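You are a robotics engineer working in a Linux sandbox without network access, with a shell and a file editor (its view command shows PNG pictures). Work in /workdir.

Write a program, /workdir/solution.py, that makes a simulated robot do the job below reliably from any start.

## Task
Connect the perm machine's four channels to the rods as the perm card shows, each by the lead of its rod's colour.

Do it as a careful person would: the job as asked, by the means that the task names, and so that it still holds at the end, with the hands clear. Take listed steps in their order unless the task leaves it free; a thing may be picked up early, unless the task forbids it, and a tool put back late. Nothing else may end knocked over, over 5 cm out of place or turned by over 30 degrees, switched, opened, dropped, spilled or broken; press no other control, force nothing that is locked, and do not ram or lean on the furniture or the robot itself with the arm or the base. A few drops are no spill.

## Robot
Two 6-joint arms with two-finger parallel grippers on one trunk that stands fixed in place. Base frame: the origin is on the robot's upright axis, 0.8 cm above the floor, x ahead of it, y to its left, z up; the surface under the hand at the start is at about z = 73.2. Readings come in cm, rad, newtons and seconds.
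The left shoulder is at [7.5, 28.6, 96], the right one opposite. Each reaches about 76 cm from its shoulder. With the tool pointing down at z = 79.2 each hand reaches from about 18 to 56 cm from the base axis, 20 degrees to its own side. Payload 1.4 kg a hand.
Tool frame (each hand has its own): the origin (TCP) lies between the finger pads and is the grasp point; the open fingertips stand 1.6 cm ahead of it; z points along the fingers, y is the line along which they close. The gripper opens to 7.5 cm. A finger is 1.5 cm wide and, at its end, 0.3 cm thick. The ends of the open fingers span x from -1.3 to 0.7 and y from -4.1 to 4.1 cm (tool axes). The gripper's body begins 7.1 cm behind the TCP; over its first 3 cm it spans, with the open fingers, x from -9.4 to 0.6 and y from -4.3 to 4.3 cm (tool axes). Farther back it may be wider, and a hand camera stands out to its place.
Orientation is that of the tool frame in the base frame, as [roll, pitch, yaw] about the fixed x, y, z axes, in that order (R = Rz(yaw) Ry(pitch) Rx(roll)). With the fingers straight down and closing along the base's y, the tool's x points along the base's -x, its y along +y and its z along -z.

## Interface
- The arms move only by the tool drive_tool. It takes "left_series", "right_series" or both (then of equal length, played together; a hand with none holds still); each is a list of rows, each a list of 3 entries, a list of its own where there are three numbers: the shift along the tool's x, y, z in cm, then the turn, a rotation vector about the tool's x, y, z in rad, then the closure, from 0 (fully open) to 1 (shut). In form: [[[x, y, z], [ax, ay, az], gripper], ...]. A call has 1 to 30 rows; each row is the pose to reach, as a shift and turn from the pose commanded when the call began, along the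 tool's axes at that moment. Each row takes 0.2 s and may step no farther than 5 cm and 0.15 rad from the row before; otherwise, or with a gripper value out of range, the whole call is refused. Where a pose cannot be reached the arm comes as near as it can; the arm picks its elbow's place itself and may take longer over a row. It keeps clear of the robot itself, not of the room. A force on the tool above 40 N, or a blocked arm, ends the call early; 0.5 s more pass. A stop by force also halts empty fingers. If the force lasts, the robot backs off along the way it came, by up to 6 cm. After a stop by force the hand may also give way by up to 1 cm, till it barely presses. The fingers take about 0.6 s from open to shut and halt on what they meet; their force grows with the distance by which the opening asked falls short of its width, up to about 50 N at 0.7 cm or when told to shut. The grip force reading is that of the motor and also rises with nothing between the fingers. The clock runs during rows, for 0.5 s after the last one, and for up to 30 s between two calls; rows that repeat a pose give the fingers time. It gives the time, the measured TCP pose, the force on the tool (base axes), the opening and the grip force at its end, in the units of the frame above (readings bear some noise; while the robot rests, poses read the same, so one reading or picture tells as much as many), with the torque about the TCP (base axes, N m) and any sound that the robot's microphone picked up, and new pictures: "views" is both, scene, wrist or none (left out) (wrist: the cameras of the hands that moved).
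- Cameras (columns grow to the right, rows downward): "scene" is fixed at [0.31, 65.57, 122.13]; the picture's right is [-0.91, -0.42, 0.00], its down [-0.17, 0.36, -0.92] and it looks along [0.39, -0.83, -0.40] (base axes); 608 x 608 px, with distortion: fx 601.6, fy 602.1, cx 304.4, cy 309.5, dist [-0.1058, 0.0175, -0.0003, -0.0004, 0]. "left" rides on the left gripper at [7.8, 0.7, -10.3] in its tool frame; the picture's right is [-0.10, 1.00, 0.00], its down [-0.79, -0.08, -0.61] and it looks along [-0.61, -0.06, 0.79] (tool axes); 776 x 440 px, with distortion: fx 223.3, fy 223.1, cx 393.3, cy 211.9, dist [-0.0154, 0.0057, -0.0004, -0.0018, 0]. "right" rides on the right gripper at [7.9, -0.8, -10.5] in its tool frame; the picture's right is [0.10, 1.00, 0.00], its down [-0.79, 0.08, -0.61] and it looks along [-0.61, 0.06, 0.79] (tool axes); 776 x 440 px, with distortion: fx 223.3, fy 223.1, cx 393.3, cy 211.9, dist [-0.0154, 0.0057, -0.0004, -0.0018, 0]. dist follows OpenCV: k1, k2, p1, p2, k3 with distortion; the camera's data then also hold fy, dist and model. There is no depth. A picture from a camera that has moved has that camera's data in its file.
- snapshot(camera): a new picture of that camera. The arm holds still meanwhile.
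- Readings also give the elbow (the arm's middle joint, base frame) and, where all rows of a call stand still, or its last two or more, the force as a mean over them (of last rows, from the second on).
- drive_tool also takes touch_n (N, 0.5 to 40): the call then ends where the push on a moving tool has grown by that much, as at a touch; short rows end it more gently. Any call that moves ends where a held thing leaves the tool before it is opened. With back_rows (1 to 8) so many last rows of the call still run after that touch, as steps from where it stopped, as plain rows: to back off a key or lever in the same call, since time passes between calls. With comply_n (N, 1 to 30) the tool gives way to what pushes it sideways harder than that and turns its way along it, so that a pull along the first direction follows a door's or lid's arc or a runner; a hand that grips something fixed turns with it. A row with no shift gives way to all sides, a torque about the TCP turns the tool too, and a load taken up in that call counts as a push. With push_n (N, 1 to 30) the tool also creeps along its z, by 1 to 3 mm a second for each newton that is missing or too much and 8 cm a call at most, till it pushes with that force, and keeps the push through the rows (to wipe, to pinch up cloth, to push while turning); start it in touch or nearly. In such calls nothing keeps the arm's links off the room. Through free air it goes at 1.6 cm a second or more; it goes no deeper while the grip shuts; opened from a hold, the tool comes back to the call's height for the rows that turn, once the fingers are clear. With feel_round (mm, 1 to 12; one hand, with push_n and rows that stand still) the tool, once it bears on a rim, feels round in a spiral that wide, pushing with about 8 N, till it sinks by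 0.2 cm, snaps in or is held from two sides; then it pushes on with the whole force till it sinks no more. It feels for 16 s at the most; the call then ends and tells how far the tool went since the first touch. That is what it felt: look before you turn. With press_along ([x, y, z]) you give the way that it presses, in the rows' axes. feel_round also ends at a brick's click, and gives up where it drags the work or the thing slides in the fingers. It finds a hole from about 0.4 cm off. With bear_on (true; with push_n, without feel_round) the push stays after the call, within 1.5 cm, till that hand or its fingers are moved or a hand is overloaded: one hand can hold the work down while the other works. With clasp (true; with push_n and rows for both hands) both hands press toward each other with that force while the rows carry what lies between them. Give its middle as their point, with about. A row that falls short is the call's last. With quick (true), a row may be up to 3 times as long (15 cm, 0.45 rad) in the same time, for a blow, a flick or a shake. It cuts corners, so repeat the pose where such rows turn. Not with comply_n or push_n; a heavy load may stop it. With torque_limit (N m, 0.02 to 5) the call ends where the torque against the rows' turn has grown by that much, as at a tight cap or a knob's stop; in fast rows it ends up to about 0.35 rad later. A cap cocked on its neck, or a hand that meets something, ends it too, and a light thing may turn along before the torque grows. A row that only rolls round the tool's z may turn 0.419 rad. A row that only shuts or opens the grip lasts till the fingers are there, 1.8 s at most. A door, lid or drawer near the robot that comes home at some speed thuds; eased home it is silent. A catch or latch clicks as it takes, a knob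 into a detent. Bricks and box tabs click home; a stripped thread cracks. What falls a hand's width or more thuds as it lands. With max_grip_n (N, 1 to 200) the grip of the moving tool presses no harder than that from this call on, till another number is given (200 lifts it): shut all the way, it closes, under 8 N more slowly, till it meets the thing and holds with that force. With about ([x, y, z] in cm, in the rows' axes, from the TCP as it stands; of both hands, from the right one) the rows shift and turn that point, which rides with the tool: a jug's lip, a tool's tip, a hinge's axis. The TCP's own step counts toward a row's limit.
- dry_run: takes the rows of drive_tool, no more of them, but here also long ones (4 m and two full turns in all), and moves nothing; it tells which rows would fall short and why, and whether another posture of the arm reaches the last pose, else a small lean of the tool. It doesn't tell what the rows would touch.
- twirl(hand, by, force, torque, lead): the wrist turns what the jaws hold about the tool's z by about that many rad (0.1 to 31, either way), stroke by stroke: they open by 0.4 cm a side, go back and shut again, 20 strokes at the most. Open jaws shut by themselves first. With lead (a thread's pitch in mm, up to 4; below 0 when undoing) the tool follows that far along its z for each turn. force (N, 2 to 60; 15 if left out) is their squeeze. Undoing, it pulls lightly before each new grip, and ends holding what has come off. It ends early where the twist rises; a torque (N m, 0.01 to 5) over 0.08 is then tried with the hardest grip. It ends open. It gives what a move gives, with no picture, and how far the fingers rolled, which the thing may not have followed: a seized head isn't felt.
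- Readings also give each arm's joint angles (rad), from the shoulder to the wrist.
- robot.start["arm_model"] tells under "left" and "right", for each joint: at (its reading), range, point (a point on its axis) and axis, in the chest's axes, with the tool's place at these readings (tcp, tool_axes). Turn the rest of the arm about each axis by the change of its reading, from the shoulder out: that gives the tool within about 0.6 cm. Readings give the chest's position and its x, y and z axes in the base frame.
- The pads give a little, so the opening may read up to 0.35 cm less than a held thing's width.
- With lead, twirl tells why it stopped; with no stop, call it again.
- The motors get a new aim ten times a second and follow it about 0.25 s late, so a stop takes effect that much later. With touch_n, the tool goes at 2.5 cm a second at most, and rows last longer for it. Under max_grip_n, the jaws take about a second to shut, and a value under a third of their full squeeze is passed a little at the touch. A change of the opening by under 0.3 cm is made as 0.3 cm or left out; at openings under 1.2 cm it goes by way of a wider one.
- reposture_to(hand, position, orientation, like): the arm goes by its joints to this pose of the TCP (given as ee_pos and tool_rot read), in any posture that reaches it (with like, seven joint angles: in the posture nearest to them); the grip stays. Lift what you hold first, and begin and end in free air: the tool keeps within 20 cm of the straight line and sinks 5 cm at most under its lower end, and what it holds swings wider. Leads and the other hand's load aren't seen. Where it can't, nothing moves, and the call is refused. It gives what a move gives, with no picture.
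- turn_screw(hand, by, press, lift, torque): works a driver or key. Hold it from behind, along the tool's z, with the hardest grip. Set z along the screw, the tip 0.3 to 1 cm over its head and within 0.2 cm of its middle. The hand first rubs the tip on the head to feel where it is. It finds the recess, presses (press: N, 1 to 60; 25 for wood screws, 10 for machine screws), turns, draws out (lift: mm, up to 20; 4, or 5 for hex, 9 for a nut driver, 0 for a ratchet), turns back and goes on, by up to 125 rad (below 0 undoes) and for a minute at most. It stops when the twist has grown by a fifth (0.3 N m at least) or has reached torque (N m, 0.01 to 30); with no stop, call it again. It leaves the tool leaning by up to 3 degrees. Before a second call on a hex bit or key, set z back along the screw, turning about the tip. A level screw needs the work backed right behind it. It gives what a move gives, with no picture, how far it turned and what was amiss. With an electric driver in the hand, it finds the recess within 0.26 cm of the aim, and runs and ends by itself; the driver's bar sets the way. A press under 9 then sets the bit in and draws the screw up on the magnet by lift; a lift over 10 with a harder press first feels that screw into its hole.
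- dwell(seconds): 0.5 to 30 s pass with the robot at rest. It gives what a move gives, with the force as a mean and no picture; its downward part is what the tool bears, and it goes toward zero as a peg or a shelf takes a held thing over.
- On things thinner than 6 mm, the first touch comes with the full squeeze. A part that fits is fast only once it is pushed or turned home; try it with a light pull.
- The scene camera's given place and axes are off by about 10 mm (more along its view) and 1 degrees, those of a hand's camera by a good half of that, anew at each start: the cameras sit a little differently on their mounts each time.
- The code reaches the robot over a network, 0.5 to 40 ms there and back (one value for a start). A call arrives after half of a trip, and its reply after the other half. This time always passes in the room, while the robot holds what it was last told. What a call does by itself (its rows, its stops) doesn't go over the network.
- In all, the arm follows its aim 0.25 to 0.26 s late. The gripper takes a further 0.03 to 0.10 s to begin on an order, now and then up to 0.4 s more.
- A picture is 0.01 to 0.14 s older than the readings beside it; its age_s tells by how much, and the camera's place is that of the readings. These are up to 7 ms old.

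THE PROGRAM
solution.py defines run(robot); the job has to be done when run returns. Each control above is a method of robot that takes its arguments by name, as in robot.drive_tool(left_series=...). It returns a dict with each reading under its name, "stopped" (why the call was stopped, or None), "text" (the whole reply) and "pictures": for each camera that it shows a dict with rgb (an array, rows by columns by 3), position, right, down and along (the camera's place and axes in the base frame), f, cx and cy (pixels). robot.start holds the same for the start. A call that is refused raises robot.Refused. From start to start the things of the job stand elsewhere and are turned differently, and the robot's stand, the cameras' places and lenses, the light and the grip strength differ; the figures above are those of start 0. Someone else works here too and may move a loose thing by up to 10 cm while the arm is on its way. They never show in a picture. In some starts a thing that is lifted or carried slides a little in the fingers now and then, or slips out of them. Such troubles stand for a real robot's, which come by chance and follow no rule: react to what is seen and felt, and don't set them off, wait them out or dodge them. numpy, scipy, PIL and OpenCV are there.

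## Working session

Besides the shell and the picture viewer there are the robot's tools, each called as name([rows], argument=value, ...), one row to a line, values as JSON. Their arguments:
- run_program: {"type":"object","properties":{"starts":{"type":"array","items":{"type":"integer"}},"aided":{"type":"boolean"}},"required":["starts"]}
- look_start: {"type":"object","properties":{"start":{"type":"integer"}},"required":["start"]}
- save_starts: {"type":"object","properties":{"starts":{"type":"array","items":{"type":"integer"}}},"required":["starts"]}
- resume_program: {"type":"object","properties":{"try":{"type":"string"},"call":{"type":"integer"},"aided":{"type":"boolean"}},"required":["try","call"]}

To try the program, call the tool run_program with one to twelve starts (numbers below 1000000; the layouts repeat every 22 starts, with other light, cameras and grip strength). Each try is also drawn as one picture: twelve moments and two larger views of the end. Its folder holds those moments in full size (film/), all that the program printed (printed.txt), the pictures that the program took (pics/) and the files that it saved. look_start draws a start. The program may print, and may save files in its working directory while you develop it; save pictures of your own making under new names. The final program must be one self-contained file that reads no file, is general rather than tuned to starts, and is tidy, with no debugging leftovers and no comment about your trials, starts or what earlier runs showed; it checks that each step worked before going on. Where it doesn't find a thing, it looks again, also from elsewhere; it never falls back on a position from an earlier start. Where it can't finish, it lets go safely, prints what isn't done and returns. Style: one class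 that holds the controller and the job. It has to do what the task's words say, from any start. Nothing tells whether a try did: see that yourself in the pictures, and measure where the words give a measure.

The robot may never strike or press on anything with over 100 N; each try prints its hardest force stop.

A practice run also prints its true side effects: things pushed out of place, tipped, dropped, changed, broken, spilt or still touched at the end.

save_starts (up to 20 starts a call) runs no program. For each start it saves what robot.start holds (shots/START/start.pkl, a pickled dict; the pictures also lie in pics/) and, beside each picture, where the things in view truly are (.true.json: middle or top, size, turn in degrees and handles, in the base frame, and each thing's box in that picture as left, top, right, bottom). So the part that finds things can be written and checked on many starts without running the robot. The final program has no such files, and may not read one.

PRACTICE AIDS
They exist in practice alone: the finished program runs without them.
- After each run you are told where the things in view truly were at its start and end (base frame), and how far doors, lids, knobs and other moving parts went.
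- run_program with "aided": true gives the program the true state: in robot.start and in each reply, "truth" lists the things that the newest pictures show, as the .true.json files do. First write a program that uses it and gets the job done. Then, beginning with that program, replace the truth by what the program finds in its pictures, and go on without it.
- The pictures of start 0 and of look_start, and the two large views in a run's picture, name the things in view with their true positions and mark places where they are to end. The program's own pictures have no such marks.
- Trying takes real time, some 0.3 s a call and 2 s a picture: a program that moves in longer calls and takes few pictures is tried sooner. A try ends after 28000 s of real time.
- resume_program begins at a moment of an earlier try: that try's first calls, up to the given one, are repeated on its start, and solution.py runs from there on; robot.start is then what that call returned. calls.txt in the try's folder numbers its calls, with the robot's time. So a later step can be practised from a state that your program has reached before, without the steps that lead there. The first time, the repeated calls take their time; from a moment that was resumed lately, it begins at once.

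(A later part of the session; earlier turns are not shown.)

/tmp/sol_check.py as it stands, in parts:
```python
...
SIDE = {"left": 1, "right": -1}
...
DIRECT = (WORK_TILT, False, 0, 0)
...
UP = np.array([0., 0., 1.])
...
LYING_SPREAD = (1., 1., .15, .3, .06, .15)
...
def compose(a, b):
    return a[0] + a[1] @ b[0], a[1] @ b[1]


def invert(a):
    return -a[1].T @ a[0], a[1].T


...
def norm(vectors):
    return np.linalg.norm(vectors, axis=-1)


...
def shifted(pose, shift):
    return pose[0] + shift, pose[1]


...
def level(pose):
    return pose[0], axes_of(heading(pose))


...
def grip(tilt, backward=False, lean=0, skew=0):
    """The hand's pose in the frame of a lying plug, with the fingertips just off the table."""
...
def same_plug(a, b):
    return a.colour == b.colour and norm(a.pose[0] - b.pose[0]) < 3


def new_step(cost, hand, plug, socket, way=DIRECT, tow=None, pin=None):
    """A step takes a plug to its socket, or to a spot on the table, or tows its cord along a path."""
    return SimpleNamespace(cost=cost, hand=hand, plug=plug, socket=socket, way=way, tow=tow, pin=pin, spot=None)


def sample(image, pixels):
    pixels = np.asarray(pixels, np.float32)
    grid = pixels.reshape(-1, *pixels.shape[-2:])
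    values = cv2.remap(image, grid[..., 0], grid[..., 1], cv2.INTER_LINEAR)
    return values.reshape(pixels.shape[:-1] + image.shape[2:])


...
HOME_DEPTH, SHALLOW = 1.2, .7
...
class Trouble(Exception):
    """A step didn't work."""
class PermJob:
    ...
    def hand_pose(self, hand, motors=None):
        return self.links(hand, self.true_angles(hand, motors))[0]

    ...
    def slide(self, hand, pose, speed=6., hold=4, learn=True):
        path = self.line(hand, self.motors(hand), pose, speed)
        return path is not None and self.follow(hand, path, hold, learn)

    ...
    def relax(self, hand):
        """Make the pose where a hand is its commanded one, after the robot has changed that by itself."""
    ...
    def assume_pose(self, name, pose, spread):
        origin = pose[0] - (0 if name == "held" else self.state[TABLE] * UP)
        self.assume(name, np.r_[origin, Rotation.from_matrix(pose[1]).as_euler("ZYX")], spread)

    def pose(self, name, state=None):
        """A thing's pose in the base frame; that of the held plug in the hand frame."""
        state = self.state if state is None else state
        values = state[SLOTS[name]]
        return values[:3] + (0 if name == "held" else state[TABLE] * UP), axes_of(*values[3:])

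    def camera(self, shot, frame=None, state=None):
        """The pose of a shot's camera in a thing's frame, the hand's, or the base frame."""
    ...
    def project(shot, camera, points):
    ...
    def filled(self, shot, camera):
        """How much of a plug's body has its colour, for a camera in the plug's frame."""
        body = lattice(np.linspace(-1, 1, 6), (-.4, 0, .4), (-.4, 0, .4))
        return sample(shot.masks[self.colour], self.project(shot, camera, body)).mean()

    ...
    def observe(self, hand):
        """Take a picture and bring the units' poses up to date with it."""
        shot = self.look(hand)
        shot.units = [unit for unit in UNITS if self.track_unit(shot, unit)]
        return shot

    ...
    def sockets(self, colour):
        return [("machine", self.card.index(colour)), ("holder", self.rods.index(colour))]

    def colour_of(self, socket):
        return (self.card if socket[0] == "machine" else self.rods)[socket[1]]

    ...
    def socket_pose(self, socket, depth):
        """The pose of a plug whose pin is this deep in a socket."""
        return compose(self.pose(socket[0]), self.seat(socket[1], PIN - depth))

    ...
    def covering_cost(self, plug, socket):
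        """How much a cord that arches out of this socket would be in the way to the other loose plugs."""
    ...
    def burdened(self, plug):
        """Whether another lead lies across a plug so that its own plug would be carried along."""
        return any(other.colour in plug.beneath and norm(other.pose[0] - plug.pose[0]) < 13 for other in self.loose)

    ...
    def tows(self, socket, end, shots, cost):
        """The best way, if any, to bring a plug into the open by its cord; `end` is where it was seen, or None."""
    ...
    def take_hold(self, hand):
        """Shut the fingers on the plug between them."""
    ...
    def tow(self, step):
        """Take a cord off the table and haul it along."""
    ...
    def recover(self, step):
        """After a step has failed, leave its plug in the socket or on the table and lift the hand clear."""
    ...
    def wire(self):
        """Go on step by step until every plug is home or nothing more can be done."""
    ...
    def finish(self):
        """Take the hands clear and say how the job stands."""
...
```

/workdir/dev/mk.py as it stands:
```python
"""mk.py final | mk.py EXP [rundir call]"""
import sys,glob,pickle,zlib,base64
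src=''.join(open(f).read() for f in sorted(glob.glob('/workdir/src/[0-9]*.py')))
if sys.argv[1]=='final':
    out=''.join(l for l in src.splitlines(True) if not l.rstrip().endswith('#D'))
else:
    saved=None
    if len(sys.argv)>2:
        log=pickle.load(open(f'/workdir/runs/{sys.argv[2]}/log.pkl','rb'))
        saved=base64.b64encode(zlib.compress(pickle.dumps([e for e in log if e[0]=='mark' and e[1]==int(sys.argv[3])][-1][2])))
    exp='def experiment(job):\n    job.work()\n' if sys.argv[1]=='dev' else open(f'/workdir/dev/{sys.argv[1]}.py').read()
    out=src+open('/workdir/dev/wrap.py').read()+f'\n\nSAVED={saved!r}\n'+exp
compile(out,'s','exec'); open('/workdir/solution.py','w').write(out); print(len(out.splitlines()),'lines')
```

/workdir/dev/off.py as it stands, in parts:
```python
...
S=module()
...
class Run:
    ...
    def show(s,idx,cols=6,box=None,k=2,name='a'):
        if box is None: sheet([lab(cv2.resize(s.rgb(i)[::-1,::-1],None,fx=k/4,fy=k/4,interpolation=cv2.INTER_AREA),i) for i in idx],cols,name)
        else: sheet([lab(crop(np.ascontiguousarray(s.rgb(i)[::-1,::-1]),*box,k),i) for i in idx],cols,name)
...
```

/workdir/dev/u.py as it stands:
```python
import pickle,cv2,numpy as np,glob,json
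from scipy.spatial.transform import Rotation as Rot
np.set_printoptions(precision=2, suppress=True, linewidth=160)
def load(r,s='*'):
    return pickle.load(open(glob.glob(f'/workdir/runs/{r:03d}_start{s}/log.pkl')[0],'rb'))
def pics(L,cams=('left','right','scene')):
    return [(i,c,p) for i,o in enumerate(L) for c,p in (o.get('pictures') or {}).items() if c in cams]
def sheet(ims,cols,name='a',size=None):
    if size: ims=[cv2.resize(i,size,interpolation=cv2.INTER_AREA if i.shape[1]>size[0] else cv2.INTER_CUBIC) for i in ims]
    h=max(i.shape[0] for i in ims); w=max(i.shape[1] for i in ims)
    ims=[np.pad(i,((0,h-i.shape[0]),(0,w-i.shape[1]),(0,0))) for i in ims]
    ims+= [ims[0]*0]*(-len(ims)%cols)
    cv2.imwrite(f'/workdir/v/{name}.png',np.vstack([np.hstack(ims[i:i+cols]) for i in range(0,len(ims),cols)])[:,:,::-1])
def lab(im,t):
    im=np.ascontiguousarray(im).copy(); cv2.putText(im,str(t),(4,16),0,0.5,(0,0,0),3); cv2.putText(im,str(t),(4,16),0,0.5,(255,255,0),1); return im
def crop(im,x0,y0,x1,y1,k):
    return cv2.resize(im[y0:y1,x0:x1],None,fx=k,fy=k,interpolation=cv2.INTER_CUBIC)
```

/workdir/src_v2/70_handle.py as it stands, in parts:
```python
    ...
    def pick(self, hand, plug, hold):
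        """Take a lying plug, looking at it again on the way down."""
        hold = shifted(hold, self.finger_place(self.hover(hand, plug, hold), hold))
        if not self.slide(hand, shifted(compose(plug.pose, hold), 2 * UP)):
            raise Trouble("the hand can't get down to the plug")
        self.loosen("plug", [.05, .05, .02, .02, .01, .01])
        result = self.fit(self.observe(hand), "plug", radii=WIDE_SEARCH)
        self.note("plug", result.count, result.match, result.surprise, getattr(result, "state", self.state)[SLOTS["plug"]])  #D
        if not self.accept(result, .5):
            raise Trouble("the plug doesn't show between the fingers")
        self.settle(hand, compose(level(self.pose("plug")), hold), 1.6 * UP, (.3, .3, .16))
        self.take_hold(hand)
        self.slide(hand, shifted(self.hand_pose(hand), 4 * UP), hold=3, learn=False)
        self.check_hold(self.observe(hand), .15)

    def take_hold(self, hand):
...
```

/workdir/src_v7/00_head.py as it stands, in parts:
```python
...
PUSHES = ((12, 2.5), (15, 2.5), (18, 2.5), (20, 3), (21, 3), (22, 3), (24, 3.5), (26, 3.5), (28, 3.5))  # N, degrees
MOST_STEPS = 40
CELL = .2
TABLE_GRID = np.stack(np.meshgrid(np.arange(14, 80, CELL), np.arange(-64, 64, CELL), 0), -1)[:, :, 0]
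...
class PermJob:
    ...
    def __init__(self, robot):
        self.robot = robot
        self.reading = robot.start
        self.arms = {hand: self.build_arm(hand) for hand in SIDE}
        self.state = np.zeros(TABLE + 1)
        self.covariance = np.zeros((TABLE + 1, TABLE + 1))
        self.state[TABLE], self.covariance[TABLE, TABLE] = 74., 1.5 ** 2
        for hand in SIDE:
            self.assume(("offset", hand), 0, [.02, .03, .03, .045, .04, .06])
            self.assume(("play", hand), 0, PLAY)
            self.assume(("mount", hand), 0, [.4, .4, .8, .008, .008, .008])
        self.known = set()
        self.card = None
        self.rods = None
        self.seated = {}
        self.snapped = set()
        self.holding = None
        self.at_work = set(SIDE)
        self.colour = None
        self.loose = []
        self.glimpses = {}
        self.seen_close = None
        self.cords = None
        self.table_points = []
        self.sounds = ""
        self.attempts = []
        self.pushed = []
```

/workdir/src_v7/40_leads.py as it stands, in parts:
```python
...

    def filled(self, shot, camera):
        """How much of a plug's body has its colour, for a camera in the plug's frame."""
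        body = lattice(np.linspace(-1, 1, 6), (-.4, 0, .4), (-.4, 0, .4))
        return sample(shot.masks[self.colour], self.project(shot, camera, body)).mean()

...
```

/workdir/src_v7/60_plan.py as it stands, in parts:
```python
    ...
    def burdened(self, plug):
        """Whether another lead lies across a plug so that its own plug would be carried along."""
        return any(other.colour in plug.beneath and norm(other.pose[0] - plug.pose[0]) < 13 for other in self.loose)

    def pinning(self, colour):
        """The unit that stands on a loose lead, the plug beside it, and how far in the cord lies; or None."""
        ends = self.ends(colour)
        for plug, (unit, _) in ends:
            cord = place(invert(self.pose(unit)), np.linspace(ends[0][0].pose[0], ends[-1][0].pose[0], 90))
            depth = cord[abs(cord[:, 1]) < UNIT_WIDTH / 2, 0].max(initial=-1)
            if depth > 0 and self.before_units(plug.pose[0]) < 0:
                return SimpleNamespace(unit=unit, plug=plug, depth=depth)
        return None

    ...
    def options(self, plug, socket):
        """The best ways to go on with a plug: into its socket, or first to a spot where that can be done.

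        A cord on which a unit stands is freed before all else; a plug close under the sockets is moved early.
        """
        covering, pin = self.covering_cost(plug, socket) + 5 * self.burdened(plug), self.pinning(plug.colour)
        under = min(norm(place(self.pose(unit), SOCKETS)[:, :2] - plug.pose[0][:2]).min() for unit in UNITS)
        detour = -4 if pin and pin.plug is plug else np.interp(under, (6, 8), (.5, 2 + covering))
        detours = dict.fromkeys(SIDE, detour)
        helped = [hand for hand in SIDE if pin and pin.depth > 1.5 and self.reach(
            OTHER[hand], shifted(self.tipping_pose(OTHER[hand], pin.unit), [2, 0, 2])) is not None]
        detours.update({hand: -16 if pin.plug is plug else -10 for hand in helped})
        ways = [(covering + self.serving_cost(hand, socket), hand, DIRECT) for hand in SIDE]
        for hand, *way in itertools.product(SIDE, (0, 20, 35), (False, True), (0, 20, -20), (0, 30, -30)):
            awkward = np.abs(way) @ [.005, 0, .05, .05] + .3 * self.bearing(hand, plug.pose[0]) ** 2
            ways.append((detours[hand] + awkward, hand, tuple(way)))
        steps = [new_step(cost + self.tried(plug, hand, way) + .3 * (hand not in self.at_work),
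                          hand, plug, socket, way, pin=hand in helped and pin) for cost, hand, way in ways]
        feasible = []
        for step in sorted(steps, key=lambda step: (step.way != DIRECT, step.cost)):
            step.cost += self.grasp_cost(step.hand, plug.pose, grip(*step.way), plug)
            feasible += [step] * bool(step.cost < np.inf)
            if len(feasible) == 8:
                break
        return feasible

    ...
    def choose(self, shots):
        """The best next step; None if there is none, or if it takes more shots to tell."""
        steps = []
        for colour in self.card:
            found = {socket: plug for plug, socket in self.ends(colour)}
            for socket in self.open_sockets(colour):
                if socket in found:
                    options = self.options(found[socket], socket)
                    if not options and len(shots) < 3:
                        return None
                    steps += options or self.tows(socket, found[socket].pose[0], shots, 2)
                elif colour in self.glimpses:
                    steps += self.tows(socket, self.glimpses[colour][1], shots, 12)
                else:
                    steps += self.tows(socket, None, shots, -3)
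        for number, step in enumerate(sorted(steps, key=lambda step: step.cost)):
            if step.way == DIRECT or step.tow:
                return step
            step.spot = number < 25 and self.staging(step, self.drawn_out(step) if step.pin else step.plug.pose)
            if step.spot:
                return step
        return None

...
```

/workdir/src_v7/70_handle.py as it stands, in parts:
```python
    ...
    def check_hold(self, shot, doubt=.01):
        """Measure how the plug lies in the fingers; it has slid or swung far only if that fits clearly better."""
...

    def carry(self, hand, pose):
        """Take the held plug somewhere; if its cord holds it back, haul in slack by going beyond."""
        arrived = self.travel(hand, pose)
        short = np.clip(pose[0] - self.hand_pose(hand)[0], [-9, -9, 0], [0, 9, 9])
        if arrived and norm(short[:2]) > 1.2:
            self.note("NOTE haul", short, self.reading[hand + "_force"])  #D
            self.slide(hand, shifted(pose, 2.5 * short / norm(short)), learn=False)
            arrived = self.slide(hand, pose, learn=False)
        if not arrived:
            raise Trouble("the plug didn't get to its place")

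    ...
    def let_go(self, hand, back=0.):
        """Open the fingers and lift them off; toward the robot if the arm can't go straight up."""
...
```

View /workdir/v/a.png

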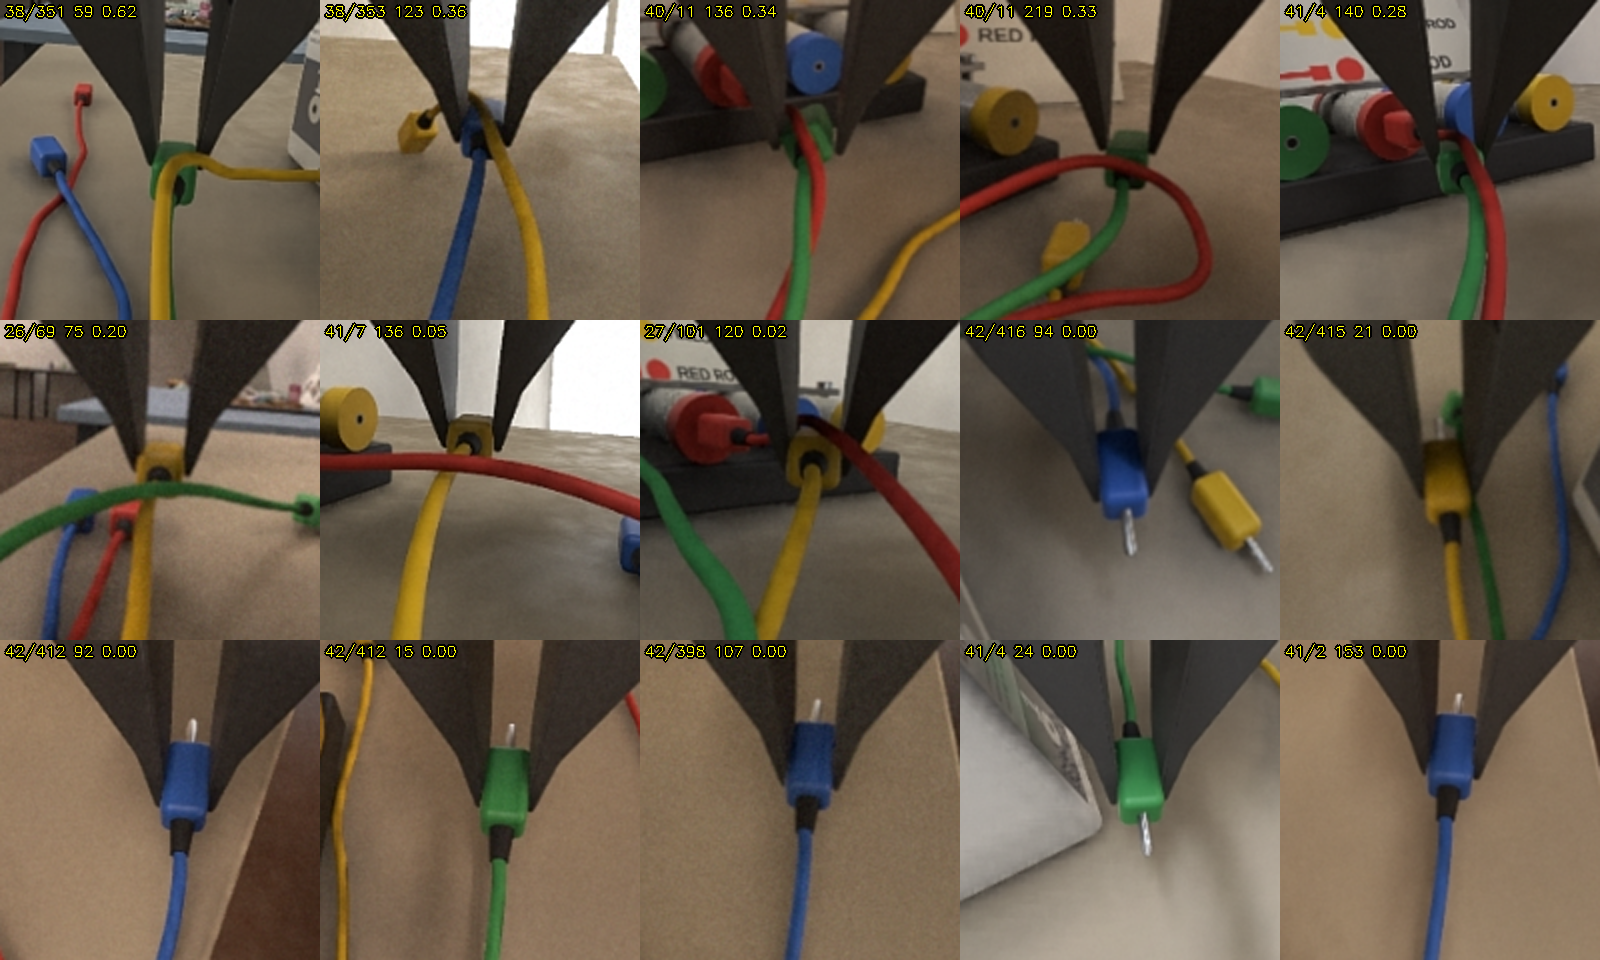

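```bash
cd /workdir/dev; cat ed.py; grep -n "self.filled" ../src/*.py | cut -c1-170; python - <<'E'
import glob
def rep(a,b):
    fs=[f for f in glob.glob('/workdir/src/*.py') if a in open(f).read()]
    assert len(fs)==1 and open(fs[0]).read().count(a)==1,(a,fs)
    s=open(fs[0]).read(); open(fs[0],'w').write(s.replace(a,b))
rep('''        self.pushed = []
''','''        self.pushed = []
        self.snags = []
''')
rep('''    def filled(self, shot, camera):
        """How much of a plug's body has its colour, for a camera in the plug's frame."""''','''    def filled(self, shot, camera, colour=None):
        """How much of a plug's body shows a colour, by default its own, for a camera in the plug's frame."""''')
rep('''        return sample(shot.masks[self.colour], self.project(shot, camera, body)).mean()''','''        return sample(shot.masks[colour or self.colour], self.project(shot, camera, body)).mean()''')
rep('''    def pinning(self, colour):''','''    def snagged(self, plug):
        """Whether another lead has come up with a plug when that was lifted from here."""
        return any(same_plug(plug, old) for old in self.snags)

    def neighbours(self, plug):
        """The colours of the other leads that end near a plug."""
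        ends = [(other.colour, other.pose) for other in self.loose]
        ends += [(self.colour_of(socket), self.socket_pose(socket, HOME_DEPTH)) for socket in self.seated]
        return {colour for colour, pose in ends if norm(pose[0] - plug.pose[0]) < NEAR_END} - {plug.colour}

    def pinning(self, colour):''')
rep('''        return any(other.colour in plug.beneath and norm(other.pose[0] - plug.pose[0]) < 13 for other in self.loose)''',
'''        return any(other.colour in plug.beneath and norm(other.pose[0] - plug.pose[0]) < NEAR_END
                   for other in self.loose)''')
rep('''MOST_STEPS = 40
''','''NEAR_END = 13  # a cord that is caught this near its plug drags the plug along
MOST_STEPS = 40
''')
rep('''        covering, pin = self.covering_cost(plug, socket) + 5 * self.burdened(plug), self.pinning(plug.colour)
''','''        covering = self.covering_cost(plug, socket) + 5 * (self.burdened(plug) or self.snagged(plug))
        pin = self.pinning(plug.colour)
''')
rep('''                    if not options and len(shots) < 3:
                        return None
                    steps += options or self.tows(socket, found[socket].pose[0], shots, 2)
''','''                    if not options or self.snagged(found[socket]):
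                        if len(shots) < 3:
                            return None
                        options += self.tows(socket, found[socket].pose[0], shots, 0 if options else 2)
                    steps += options
''')
rep('''            self.slide(hand, shifted(self.hand_pose(hand), 4 * UP), hold=3, learn=False)
            self.check_hold(self.observe(hand), .15)
''','''            self.lift(hand, step.plug)
''')
rep('''    def carry(self, hand, pose):''','''    def lift(self, hand, plug):
        """Lift a plug and see how it is held; lay it back, once, if the end of another lead would come along."""
        low = self.hand_pose(hand)
        self.slide(hand, shifted(low, 4 * UP), hold=3, learn=False)
        shot = self.observe(hand)
        self.check_hold(shot, .15)
        covered = any(self.filled(shot, self.camera(shot, "held"), colour) > .1 for colour in self.neighbours(plug))
        if covered and not self.snagged(plug):
            self.snags.append(plug)
            self.slide(hand, shifted(low, .1 * UP), 3.5)
            self.let_go(hand)
            raise Trouble("another lead came up with the plug")

    def carry(self, hand, pose):''')
E
sed -n '/def tow(/,/def heave/p' ../src/70_handle.py | grep -v '#D'; grep "MARK step\|STEP" ../runs/045_start453/notes.txt | cut -c1-110 | tail -9; ls ../dev/*.py | xargs -n1 basename | tr '\n' ' '
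```

```text
import glob
def rep(old,new,count=1):
    hits=[f for f in sorted(glob.glob('/workdir/src/[0-9]*.py')) if old in open(f).read()]
    assert len(hits)==1 or (count==0 and hits),('files',hits,old[:60])
    for f in hits:
        s=open(f).read()
        assert count==0 or s.count(old)==count,(s.count(old),old[:60])
        open(f,'w').write(s.replace(old,new))
def method(name,text):
    import re
    hits=[f for f in sorted(glob.glob('/workdir/src/[0-9]*.py')) if f'    def {name}(' in open(f).read()]
    assert len(hits)==1,(name,hits)
    s=open(hits[0]).read()
    m=re.search(r'(    @staticmethod\n)?    def '+name+r'\(.*?\n(?=    def |    @|    # ---|\Z)',s,re.S)
    open(hits[0],'w').write(s[:m.start()]+(text.strip('\n')+'\n\n' if text.strip() else '')+s[m.end():])
../src/40_leads.py:98:        filled = self.filled(shot, camera)
../src/50_survey.py:164:        filled = self.filled(shot, self.camera(shot, "plug"))
    def tow(self, step):
        """Take a cord off the table and haul it along."""
        hand, pose = step.hand, step.plug.pose
        hold = shifted(grip(*step.way), -np.clip(pose[0][2] - self.state[TABLE] - .4, 0, 1) * UP)
        self.colour = step.plug.colour
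        self.arms[hand].closure = 1 - GRASP_OPENING / FULL_OPENING
        for move, height in ((self.travel, 6), (self.slide, 2.5)):
            if not move(hand, shifted(compose(pose, hold), height * UP)):
                raise Trouble("the hand didn't get over the cord")
            pieces = self.cord_pieces([self.observe(hand)], pose[0][2])
            near = [origin for origin, _ in pieces if norm(origin - pose[0]) < 2.5]
            if not near:
                raise Trouble("the cord isn't where it was")
            pose = near[norm(near - pose[0]).argmin()], pose[1]
        self.settle(hand, compose(pose, hold), 1.6 * UP, .6)
        self.shut(hand)
        if not .08 < self.opening(hand) < .7:
            raise Trouble("the fingers didn't shut on the cord alone")
        for station in [shifted(pose, 2 * UP)] + step.tow:
            if not self.slide(hand, compose(station, hold), learn=False):
                raise Trouble("its cord can't be hauled along")
        self.let_go(hand)

    def heave(self, hand, pose, force):
[c299 p95 556s] MARK step
[c303 p97 564s] STEP ('yellow', 'right', (45, False, 0, 0)) ('machine', 2) 0.63 [45.17 16.82 73.33] None
[c339 p108 622s] MARK step
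[c343 p110 629s] STEP ('yellow', 'right', (45, False, 0, 0)) ('holder', 3) 3.85 [ 47.52 -29.93  73.36] None
[c383 p123 694s] MARK step
[c385 p124 699s] STEP ('blue', 'right', (45, False, 0, 0)) ('holder', 2) 0.07 [ 39.67 -32.12  73.33] None
[c427 p139 766s] MARK step
[c429 p140 771s] STEP ('red', 'right', (45, False, 0, 0)) ('machine', 3) 0.21 [40.12  9.15 73.36] None
[c469 p153 836s] MARK step
base.py cal.py cmp.py e1.py e2.py e3.py e4.py e5.py e6.py e_drop.py e_edge.py e_go.py e_lim.py e_one.py e_re.py ed.py film.py final_v7.py fing.py geo.py hd.py kin.py mk.py off.py p41.py p42.py p43.py p44.py p45.py p46.py p47.py p48.py p49.py p50.py pushes.py reach.py sheet.py snag.py steps.py t1.py t10.py t11.py t12.py t13.py t14.py t15.py t16.py t17.py t18.py t19.py t2.py t20.py t21.py t22.py t23.py t24.py t25.py t3.py t30.py t31.py t32.py t33.py t34.py t35.py t36.py t37.py t38.py t39.py t4.py t40.py t41.py t43.py t49.py t5.py t50.py t6.py t7.py t8.py t9.py u.py under.py vis.py wrap.py x1.py x2.py x3.py x4.py x5.py 
```

```bash
cd /workdir/dev; cat > e_snag.py <<'E'
def experiment(job):
    job.snags = []
    job.reading = job.robot.start
    job.seated = {s: HOME_DEPTH for s in [("machine", i) for i in range(4)] + [("holder", 0), ("holder", 1)]}
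    job.snapped = set(job.seated); job.sounds = "snap" * 6
    job.arms["right"].closure = 1.
    for hand in SIDE:
        job.relax(hand)
    job.colour = "yellow"
    plug = SimpleNamespace(colour="yellow", pose=level(compose(job.hand_pose("right"), invert(grip(*DIRECT)))))
    job.assume_pose("plug", plug.pose, LYING_SPREAD)
    step = new_step(0, "right", plug, ("holder", 3))
    job.attempts.append((step, plug.pose[0]))
    try:
        job.take_hold("right")
        job.lift("right", plug)
        print("not noticed")
    except Trouble as trouble:
        print("noticed:", trouble)
    job.recover(step)
    job.wire()
    job.finish()
E
python mk.py e_snag 045_start453 339
```

```text
2031 lines
```

resume_program(try="044_start453", call=368)

```text
start 453: the program ran to its end; ended at 997 s after 166 calls; force stops 0; side effects: none; picture: runs/046_start453/film.png
truly, at the start (base frame, cm): red lead middle [37.3, -12.5, 73.9]; red plug middle [40.5, 10.5, 74.3], turned 172.0 degrees; red plug middle [33.8, -35.6, 74.3], turned 172.0 degrees; blue lead middle [43.4, -12.0, 73.9]; blue plug middle [46.8, 11.0, 74.3], turned 171.0 degrees; blue plug middle [39.8, -35.0, 74.3], turned 171.0 degrees; yellow lead middle [52.9, -29.3, 74.0]; yellow plug middle [49.1, -6.4, 74.4], turned -170.0 degrees; yellow plug middle [56.6, -52.3, 74.3], turned -170.0 degrees; green lead middle [49.2, -17.3, 73.9]; green plug middle [52.4, 5.8, 74.3], turned 172.0 degrees; green plug middle [45.9, -40.3, 74.3], turned 172.0 degrees; perm rod holder middle [59.2, -30.9, 77.1], turned -101.0 degrees; perm machine middle [62.0, -6.4, 79.5], turned -94.0 degrees
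truly, at the end (base frame, cm): red lead middle [42.2, -20.0, 75.4]; red plug middle [54.4, -13.1, 77.8], turned 86.0 degrees; red plug middle [53.4, -28.7, 77.8], turned -96.0 degrees; blue lead middle [46.6, -15.5, 75.4]; blue plug middle [55.4, 1.3, 77.8], turned 87.0 degrees; blue plug middle [52.9, -33.4, 77.8], turned -96.0 degrees; yellow lead middle [43.9, -22.1, 76.0]; yellow plug middle [54.7, -8.3, 77.8], turned 86.0 degrees; yellow plug middle [52.4, -38.2, 77.9], turned -96.0 degrees; green lead middle [43.0, -13.4, 75.4]; green plug middle [55.0, -3.5, 77.8], turned 86.0 degrees; green plug middle [53.9, -23.9, 77.8], turned -96.0 degrees
noticed: another lead came up with the plug
Done: the four channels are connected to the rods as the card shows.
seated 8 steps 14 ssssssss [1.37 1.3  1.3  1.3  1.31 1.27 1.29 1.23]
```

```bash
cd /workdir/dev; python steps.py 46; grep "STEP\|scan\|TROUBLE\|width\|towed" ../runs/046_*/notes.txt | cut -c1-170 | head -40
```

```text
046_start453:(h c344p0) TOWc359p5 bRh2✓ TOWc430p29 yRh3✓
[c342 p-1 694s] width 1.32 50.00
[c353 p2 713s] scan 2 b(40.2,-33.6,-89) y(48.6,-28.9,-46) ['machine', 'holder']
[c359 p5 724s] scan 3 b(40.2,-33.6,-89) y(48.7,-28.9,-44) ['machine', 'holder']
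[c359 p5 724s] STEP ('yellow', 'left', [40, False]) ('holder', 3) 3.01 [ 43.76 -24.1   73.69] None
[c371 p8 748s] cord width 0.15 
[c373 p9 751s] towed 0.15 [4.8, -8.1, -3.0] 
[c375 p10 754s] towed 0.18 [10.6, -10.3, -3.0] 
[c377 p11 757s] towed 0.18 [4.2, -1.8, 2.8] 
[c381 p12 766s] scan 1 y(45.0,-23.0,-48) b(40.3,-33.8,-86) ['machine', 'holder']
[c381 p12 766s] STEP ('blue', 'right', (45, False, 0, 0)) ('holder', 2) 4.38 [ 40.34 -33.79  73.41] None
[c392 p14 791s] width 1.32 49.70
[c424 p26 847s] scan 2 y(48.7,-25.7,-37) ['machine', 'holder']
[c430 p29 858s] scan 3 y(48.7,-25.6,-38) ['machine', 'holder']
[c430 p29 858s] STEP ('yellow', 'left', [20, False]) ('holder', 3) 1.53 [33.91 -8.99 74.47] None
[c442 p32 880s] cord width 0.15 
[c444 p33 882s] towed 0.11 [-1.4, 0.5, -2.0] 
[c446 p34 886s] towed 0.11 [5.0, -4.3, -2.3] 
[c448 p35 888s] towed 0.13 [-0.8, -1.1, 3.0] 
[c453 p36 899s] scan 1 y(45.5,-18.9,-58) ['machine', 'holder']
[c453 p36 899s] STEP ('yellow', 'right', (45, False, 0, 0)) ('holder', 3) 0.43 [ 45.53 -18.92  73.44] None
[c468 p38 931s] width 1.32 50.50
```

```bash
cd /workdir/dev; python -c "
from off import *
R=Run(46); R.show([4,9,11,12,27,28,33,34,36],3,k=2.6)
job,_=R.at(33); st=job.attempts[-1][0]; print(st.plug.pose[0],[p[0].round(1) for p in st.tow], job.socket_pose(('machine',2),-2)[0])
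for d in sorted(glob.glob('/workdir/runs/*/log.pkl')):
    r,s=d.split('/')[-2].split('_start')
    if int(r)<32: continue
    R=Run(int(r),s)
    if not R.shots: continue
    seen=set()
    for i,e in enumerate(R.shots):
        at=e[3]['attempts']
        if at and getattr(at[-1][0],'tow',None) and len(at) not in seen:
            seen.add(len(at)); st=at[-1][0]; job,_=R.at(i)
            o=[k for k in job.sockets(st.plug.colour) if k!=st.socket][0]
            if o in job.seated:
                b=job.socket_pose(o,-2)[0]; pl=[p for p in job.loose if p.colour==st.plug.colour]
                print(r,s,i,st.plug.colour,'from boot %.0f -> %.0f'%(S.norm(st.plug.pose[0]-b),S.norm(st.tow[-1][0]-b)),'cord avail',[round(S.CORD-S.norm(p.pose[0]-st.plug.pose[0])) for p in pl])
"
```

```text
[33.91 -8.99 74.47] [array([39. ,  2.8, 76.5]), array([39. ,  2.8, 75. ])] [51.37 -7.01 76.81]
038 353 153 yellow from boot 17 -> 16 cord avail []
038 353 166 yellow from boot 16 -> 15 cord avail []
038 353 179 yellow from boot 16 -> 16 cord avail []
038 353 192 yellow from boot 17 -> 16 cord avail []
038 353 205 yellow from boot 16 -> 16 cord avail []
038 353 220 yellow from boot 18 -> 16 cord avail []
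038 353 237 yellow from boot 15 -> 15 cord avail []
038 353 268 yellow from boot 14 -> 20 cord avail []
038 353 283 yellow from boot 15 -> 21 cord avail []
038 353 297 yellow from boot 16 -> 14 cord avail []
038 353 328 yellow from boot 17 -> 16 cord avail []
038 353 338 yellow from boot 18 -> 17 cord avail []
038 353 348 yellow from boot 17 -> 15 cord avail []
038 353 360 yellow from boot 16 -> 14 cord avail []
038 353 373 yellow from boot 8 -> 7 cord avail []
038 353 386 yellow from boot 15 -> 14 cord avail []
038 353 398 yellow from boot 15 -> 22 cord avail []
039 353 8 yellow from boot 20 -> 14 cord avail []
041 6 173 red from boot 17 -> 17 cord avail []
041 6 188 red from boot 14 -> 14 cord avail []
041 6 201 red from boot 17 -> 16 cord avail []
041 6 214 red from boot 13 -> 12 cord avail []
041 6 247 red from boot 21 -> 20 cord avail []
042 402 105 red from boot 17 -> 17 cord avail []
042 402 120 red from boot 17 -> 16 cord avail []
042 402 130 red from boot 13 -> 12 cord avail []
042 402 163 red from boot 21 -> 20 cord avail []
046 453 6 yellow from boot 19 -> 17 cord avail [35]
046 453 30 yellow from boot 18 -> 16 cord avail [20]
```

View /workdir/v/a.png

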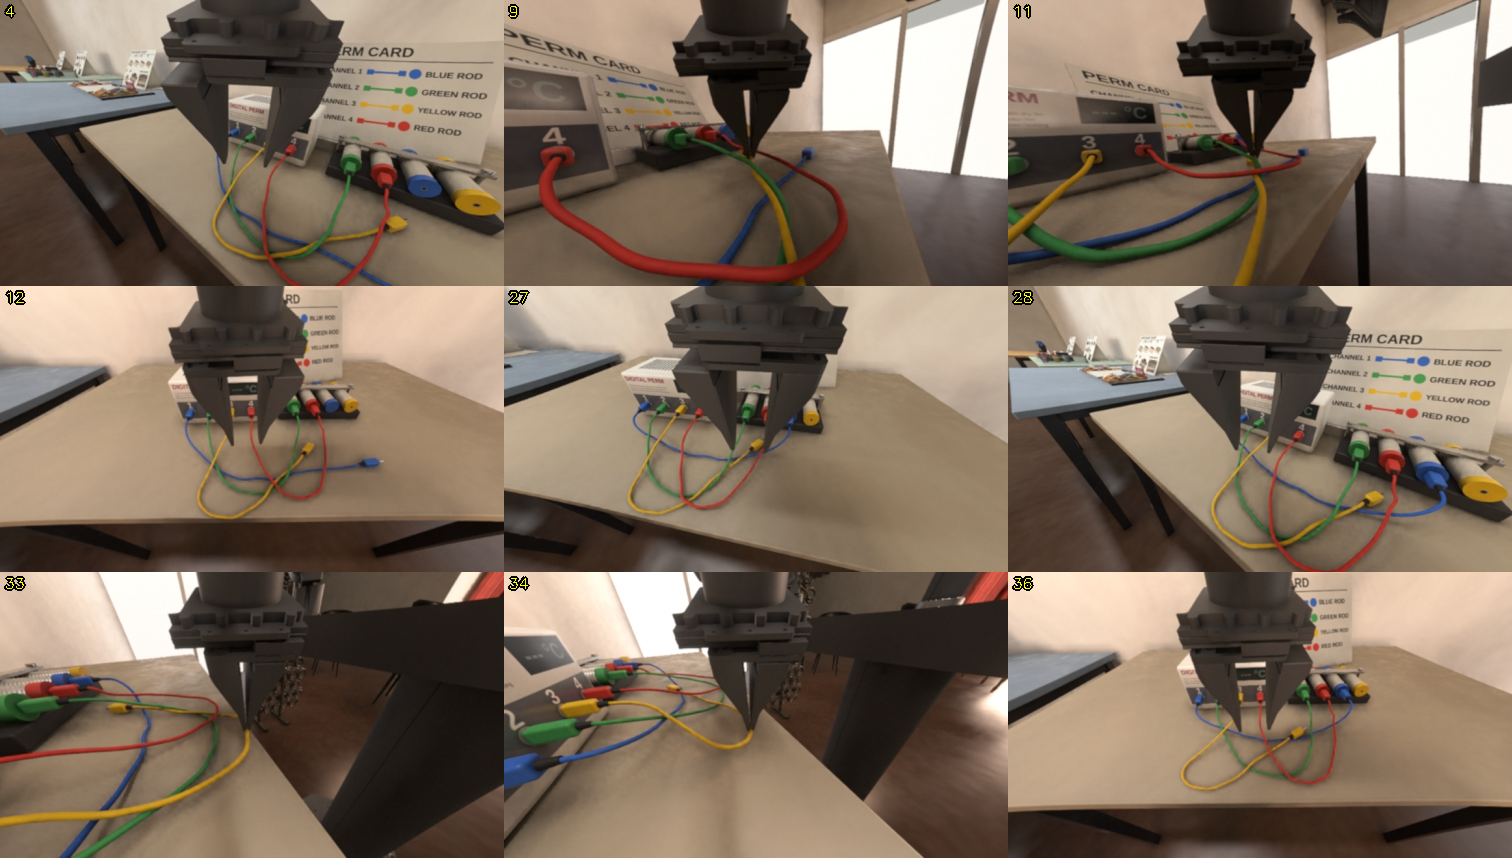

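```bash
cd /workdir; cp -r src src_v8; cd dev; python mk.py final; cd ..; cp solution.py dev/final_v8.py; awk 'length>120' solution.py | wc -l; grep -c "#D\|self.note\|self.mark\|pickle" solution.py; diff dev/final_v7.py solution.py | grep '^>' | cut -c3-
```

```text
1911 lines
0
0
NEAR_END = 13  # a cord that is caught this near its plug drags the plug along
        self.snags = []
    def filled(self, shot, camera, colour=None):
        """How much of a plug's body shows a colour, by default its own, for a camera in the plug's frame."""
        return sample(shot.masks[colour or self.colour], self.project(shot, camera, body)).mean()
        return any(other.colour in plug.beneath and norm(other.pose[0] - plug.pose[0]) < NEAR_END
                   for other in self.loose)

    def snagged(self, plug):
        """Whether another lead has come up with a plug when that was lifted from here."""
        return any(same_plug(plug, old) for old in self.snags)

    def neighbours(self, plug):
        """The colours of the other leads that end near a plug."""
        ends = [(other.colour, other.pose) for other in self.loose]
        ends += [(self.colour_of(socket), self.socket_pose(socket, HOME_DEPTH)) for socket in self.seated]
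        return {colour for colour, pose in ends if norm(pose[0] - plug.pose[0]) < NEAR_END} - {plug.colour}
        covering = self.covering_cost(plug, socket) + 5 * (self.burdened(plug) or self.snagged(plug))
        pin = self.pinning(plug.colour)
                    if not options or self.snagged(found[socket]):
                        if len(shots) < 3:
                            return None
                        options += self.tows(socket, found[socket].pose[0], shots, 0 if options else 2)
                    steps += options
    def lift(self, hand, plug):
        """Lift a plug and see how it is held; lay it back, once, if the end of another lead would come along."""
        low = self.hand_pose(hand)
        self.slide(hand, shifted(low, 4 * UP), hold=3, learn=False)
        shot = self.observe(hand)
        self.check_hold(shot, .15)
        covered = any(self.filled(shot, self.camera(shot, "held"), colour) > .1 for colour in self.neighbours(plug))
        if covered and not self.snagged(plug):
            self.snags.append(plug)
            self.slide(hand, shifted(low, .1 * UP), 3.5)
            self.let_go(hand)
            raise Trouble("another lead came up with the plug")

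            self.lift(hand, step.plug)
```

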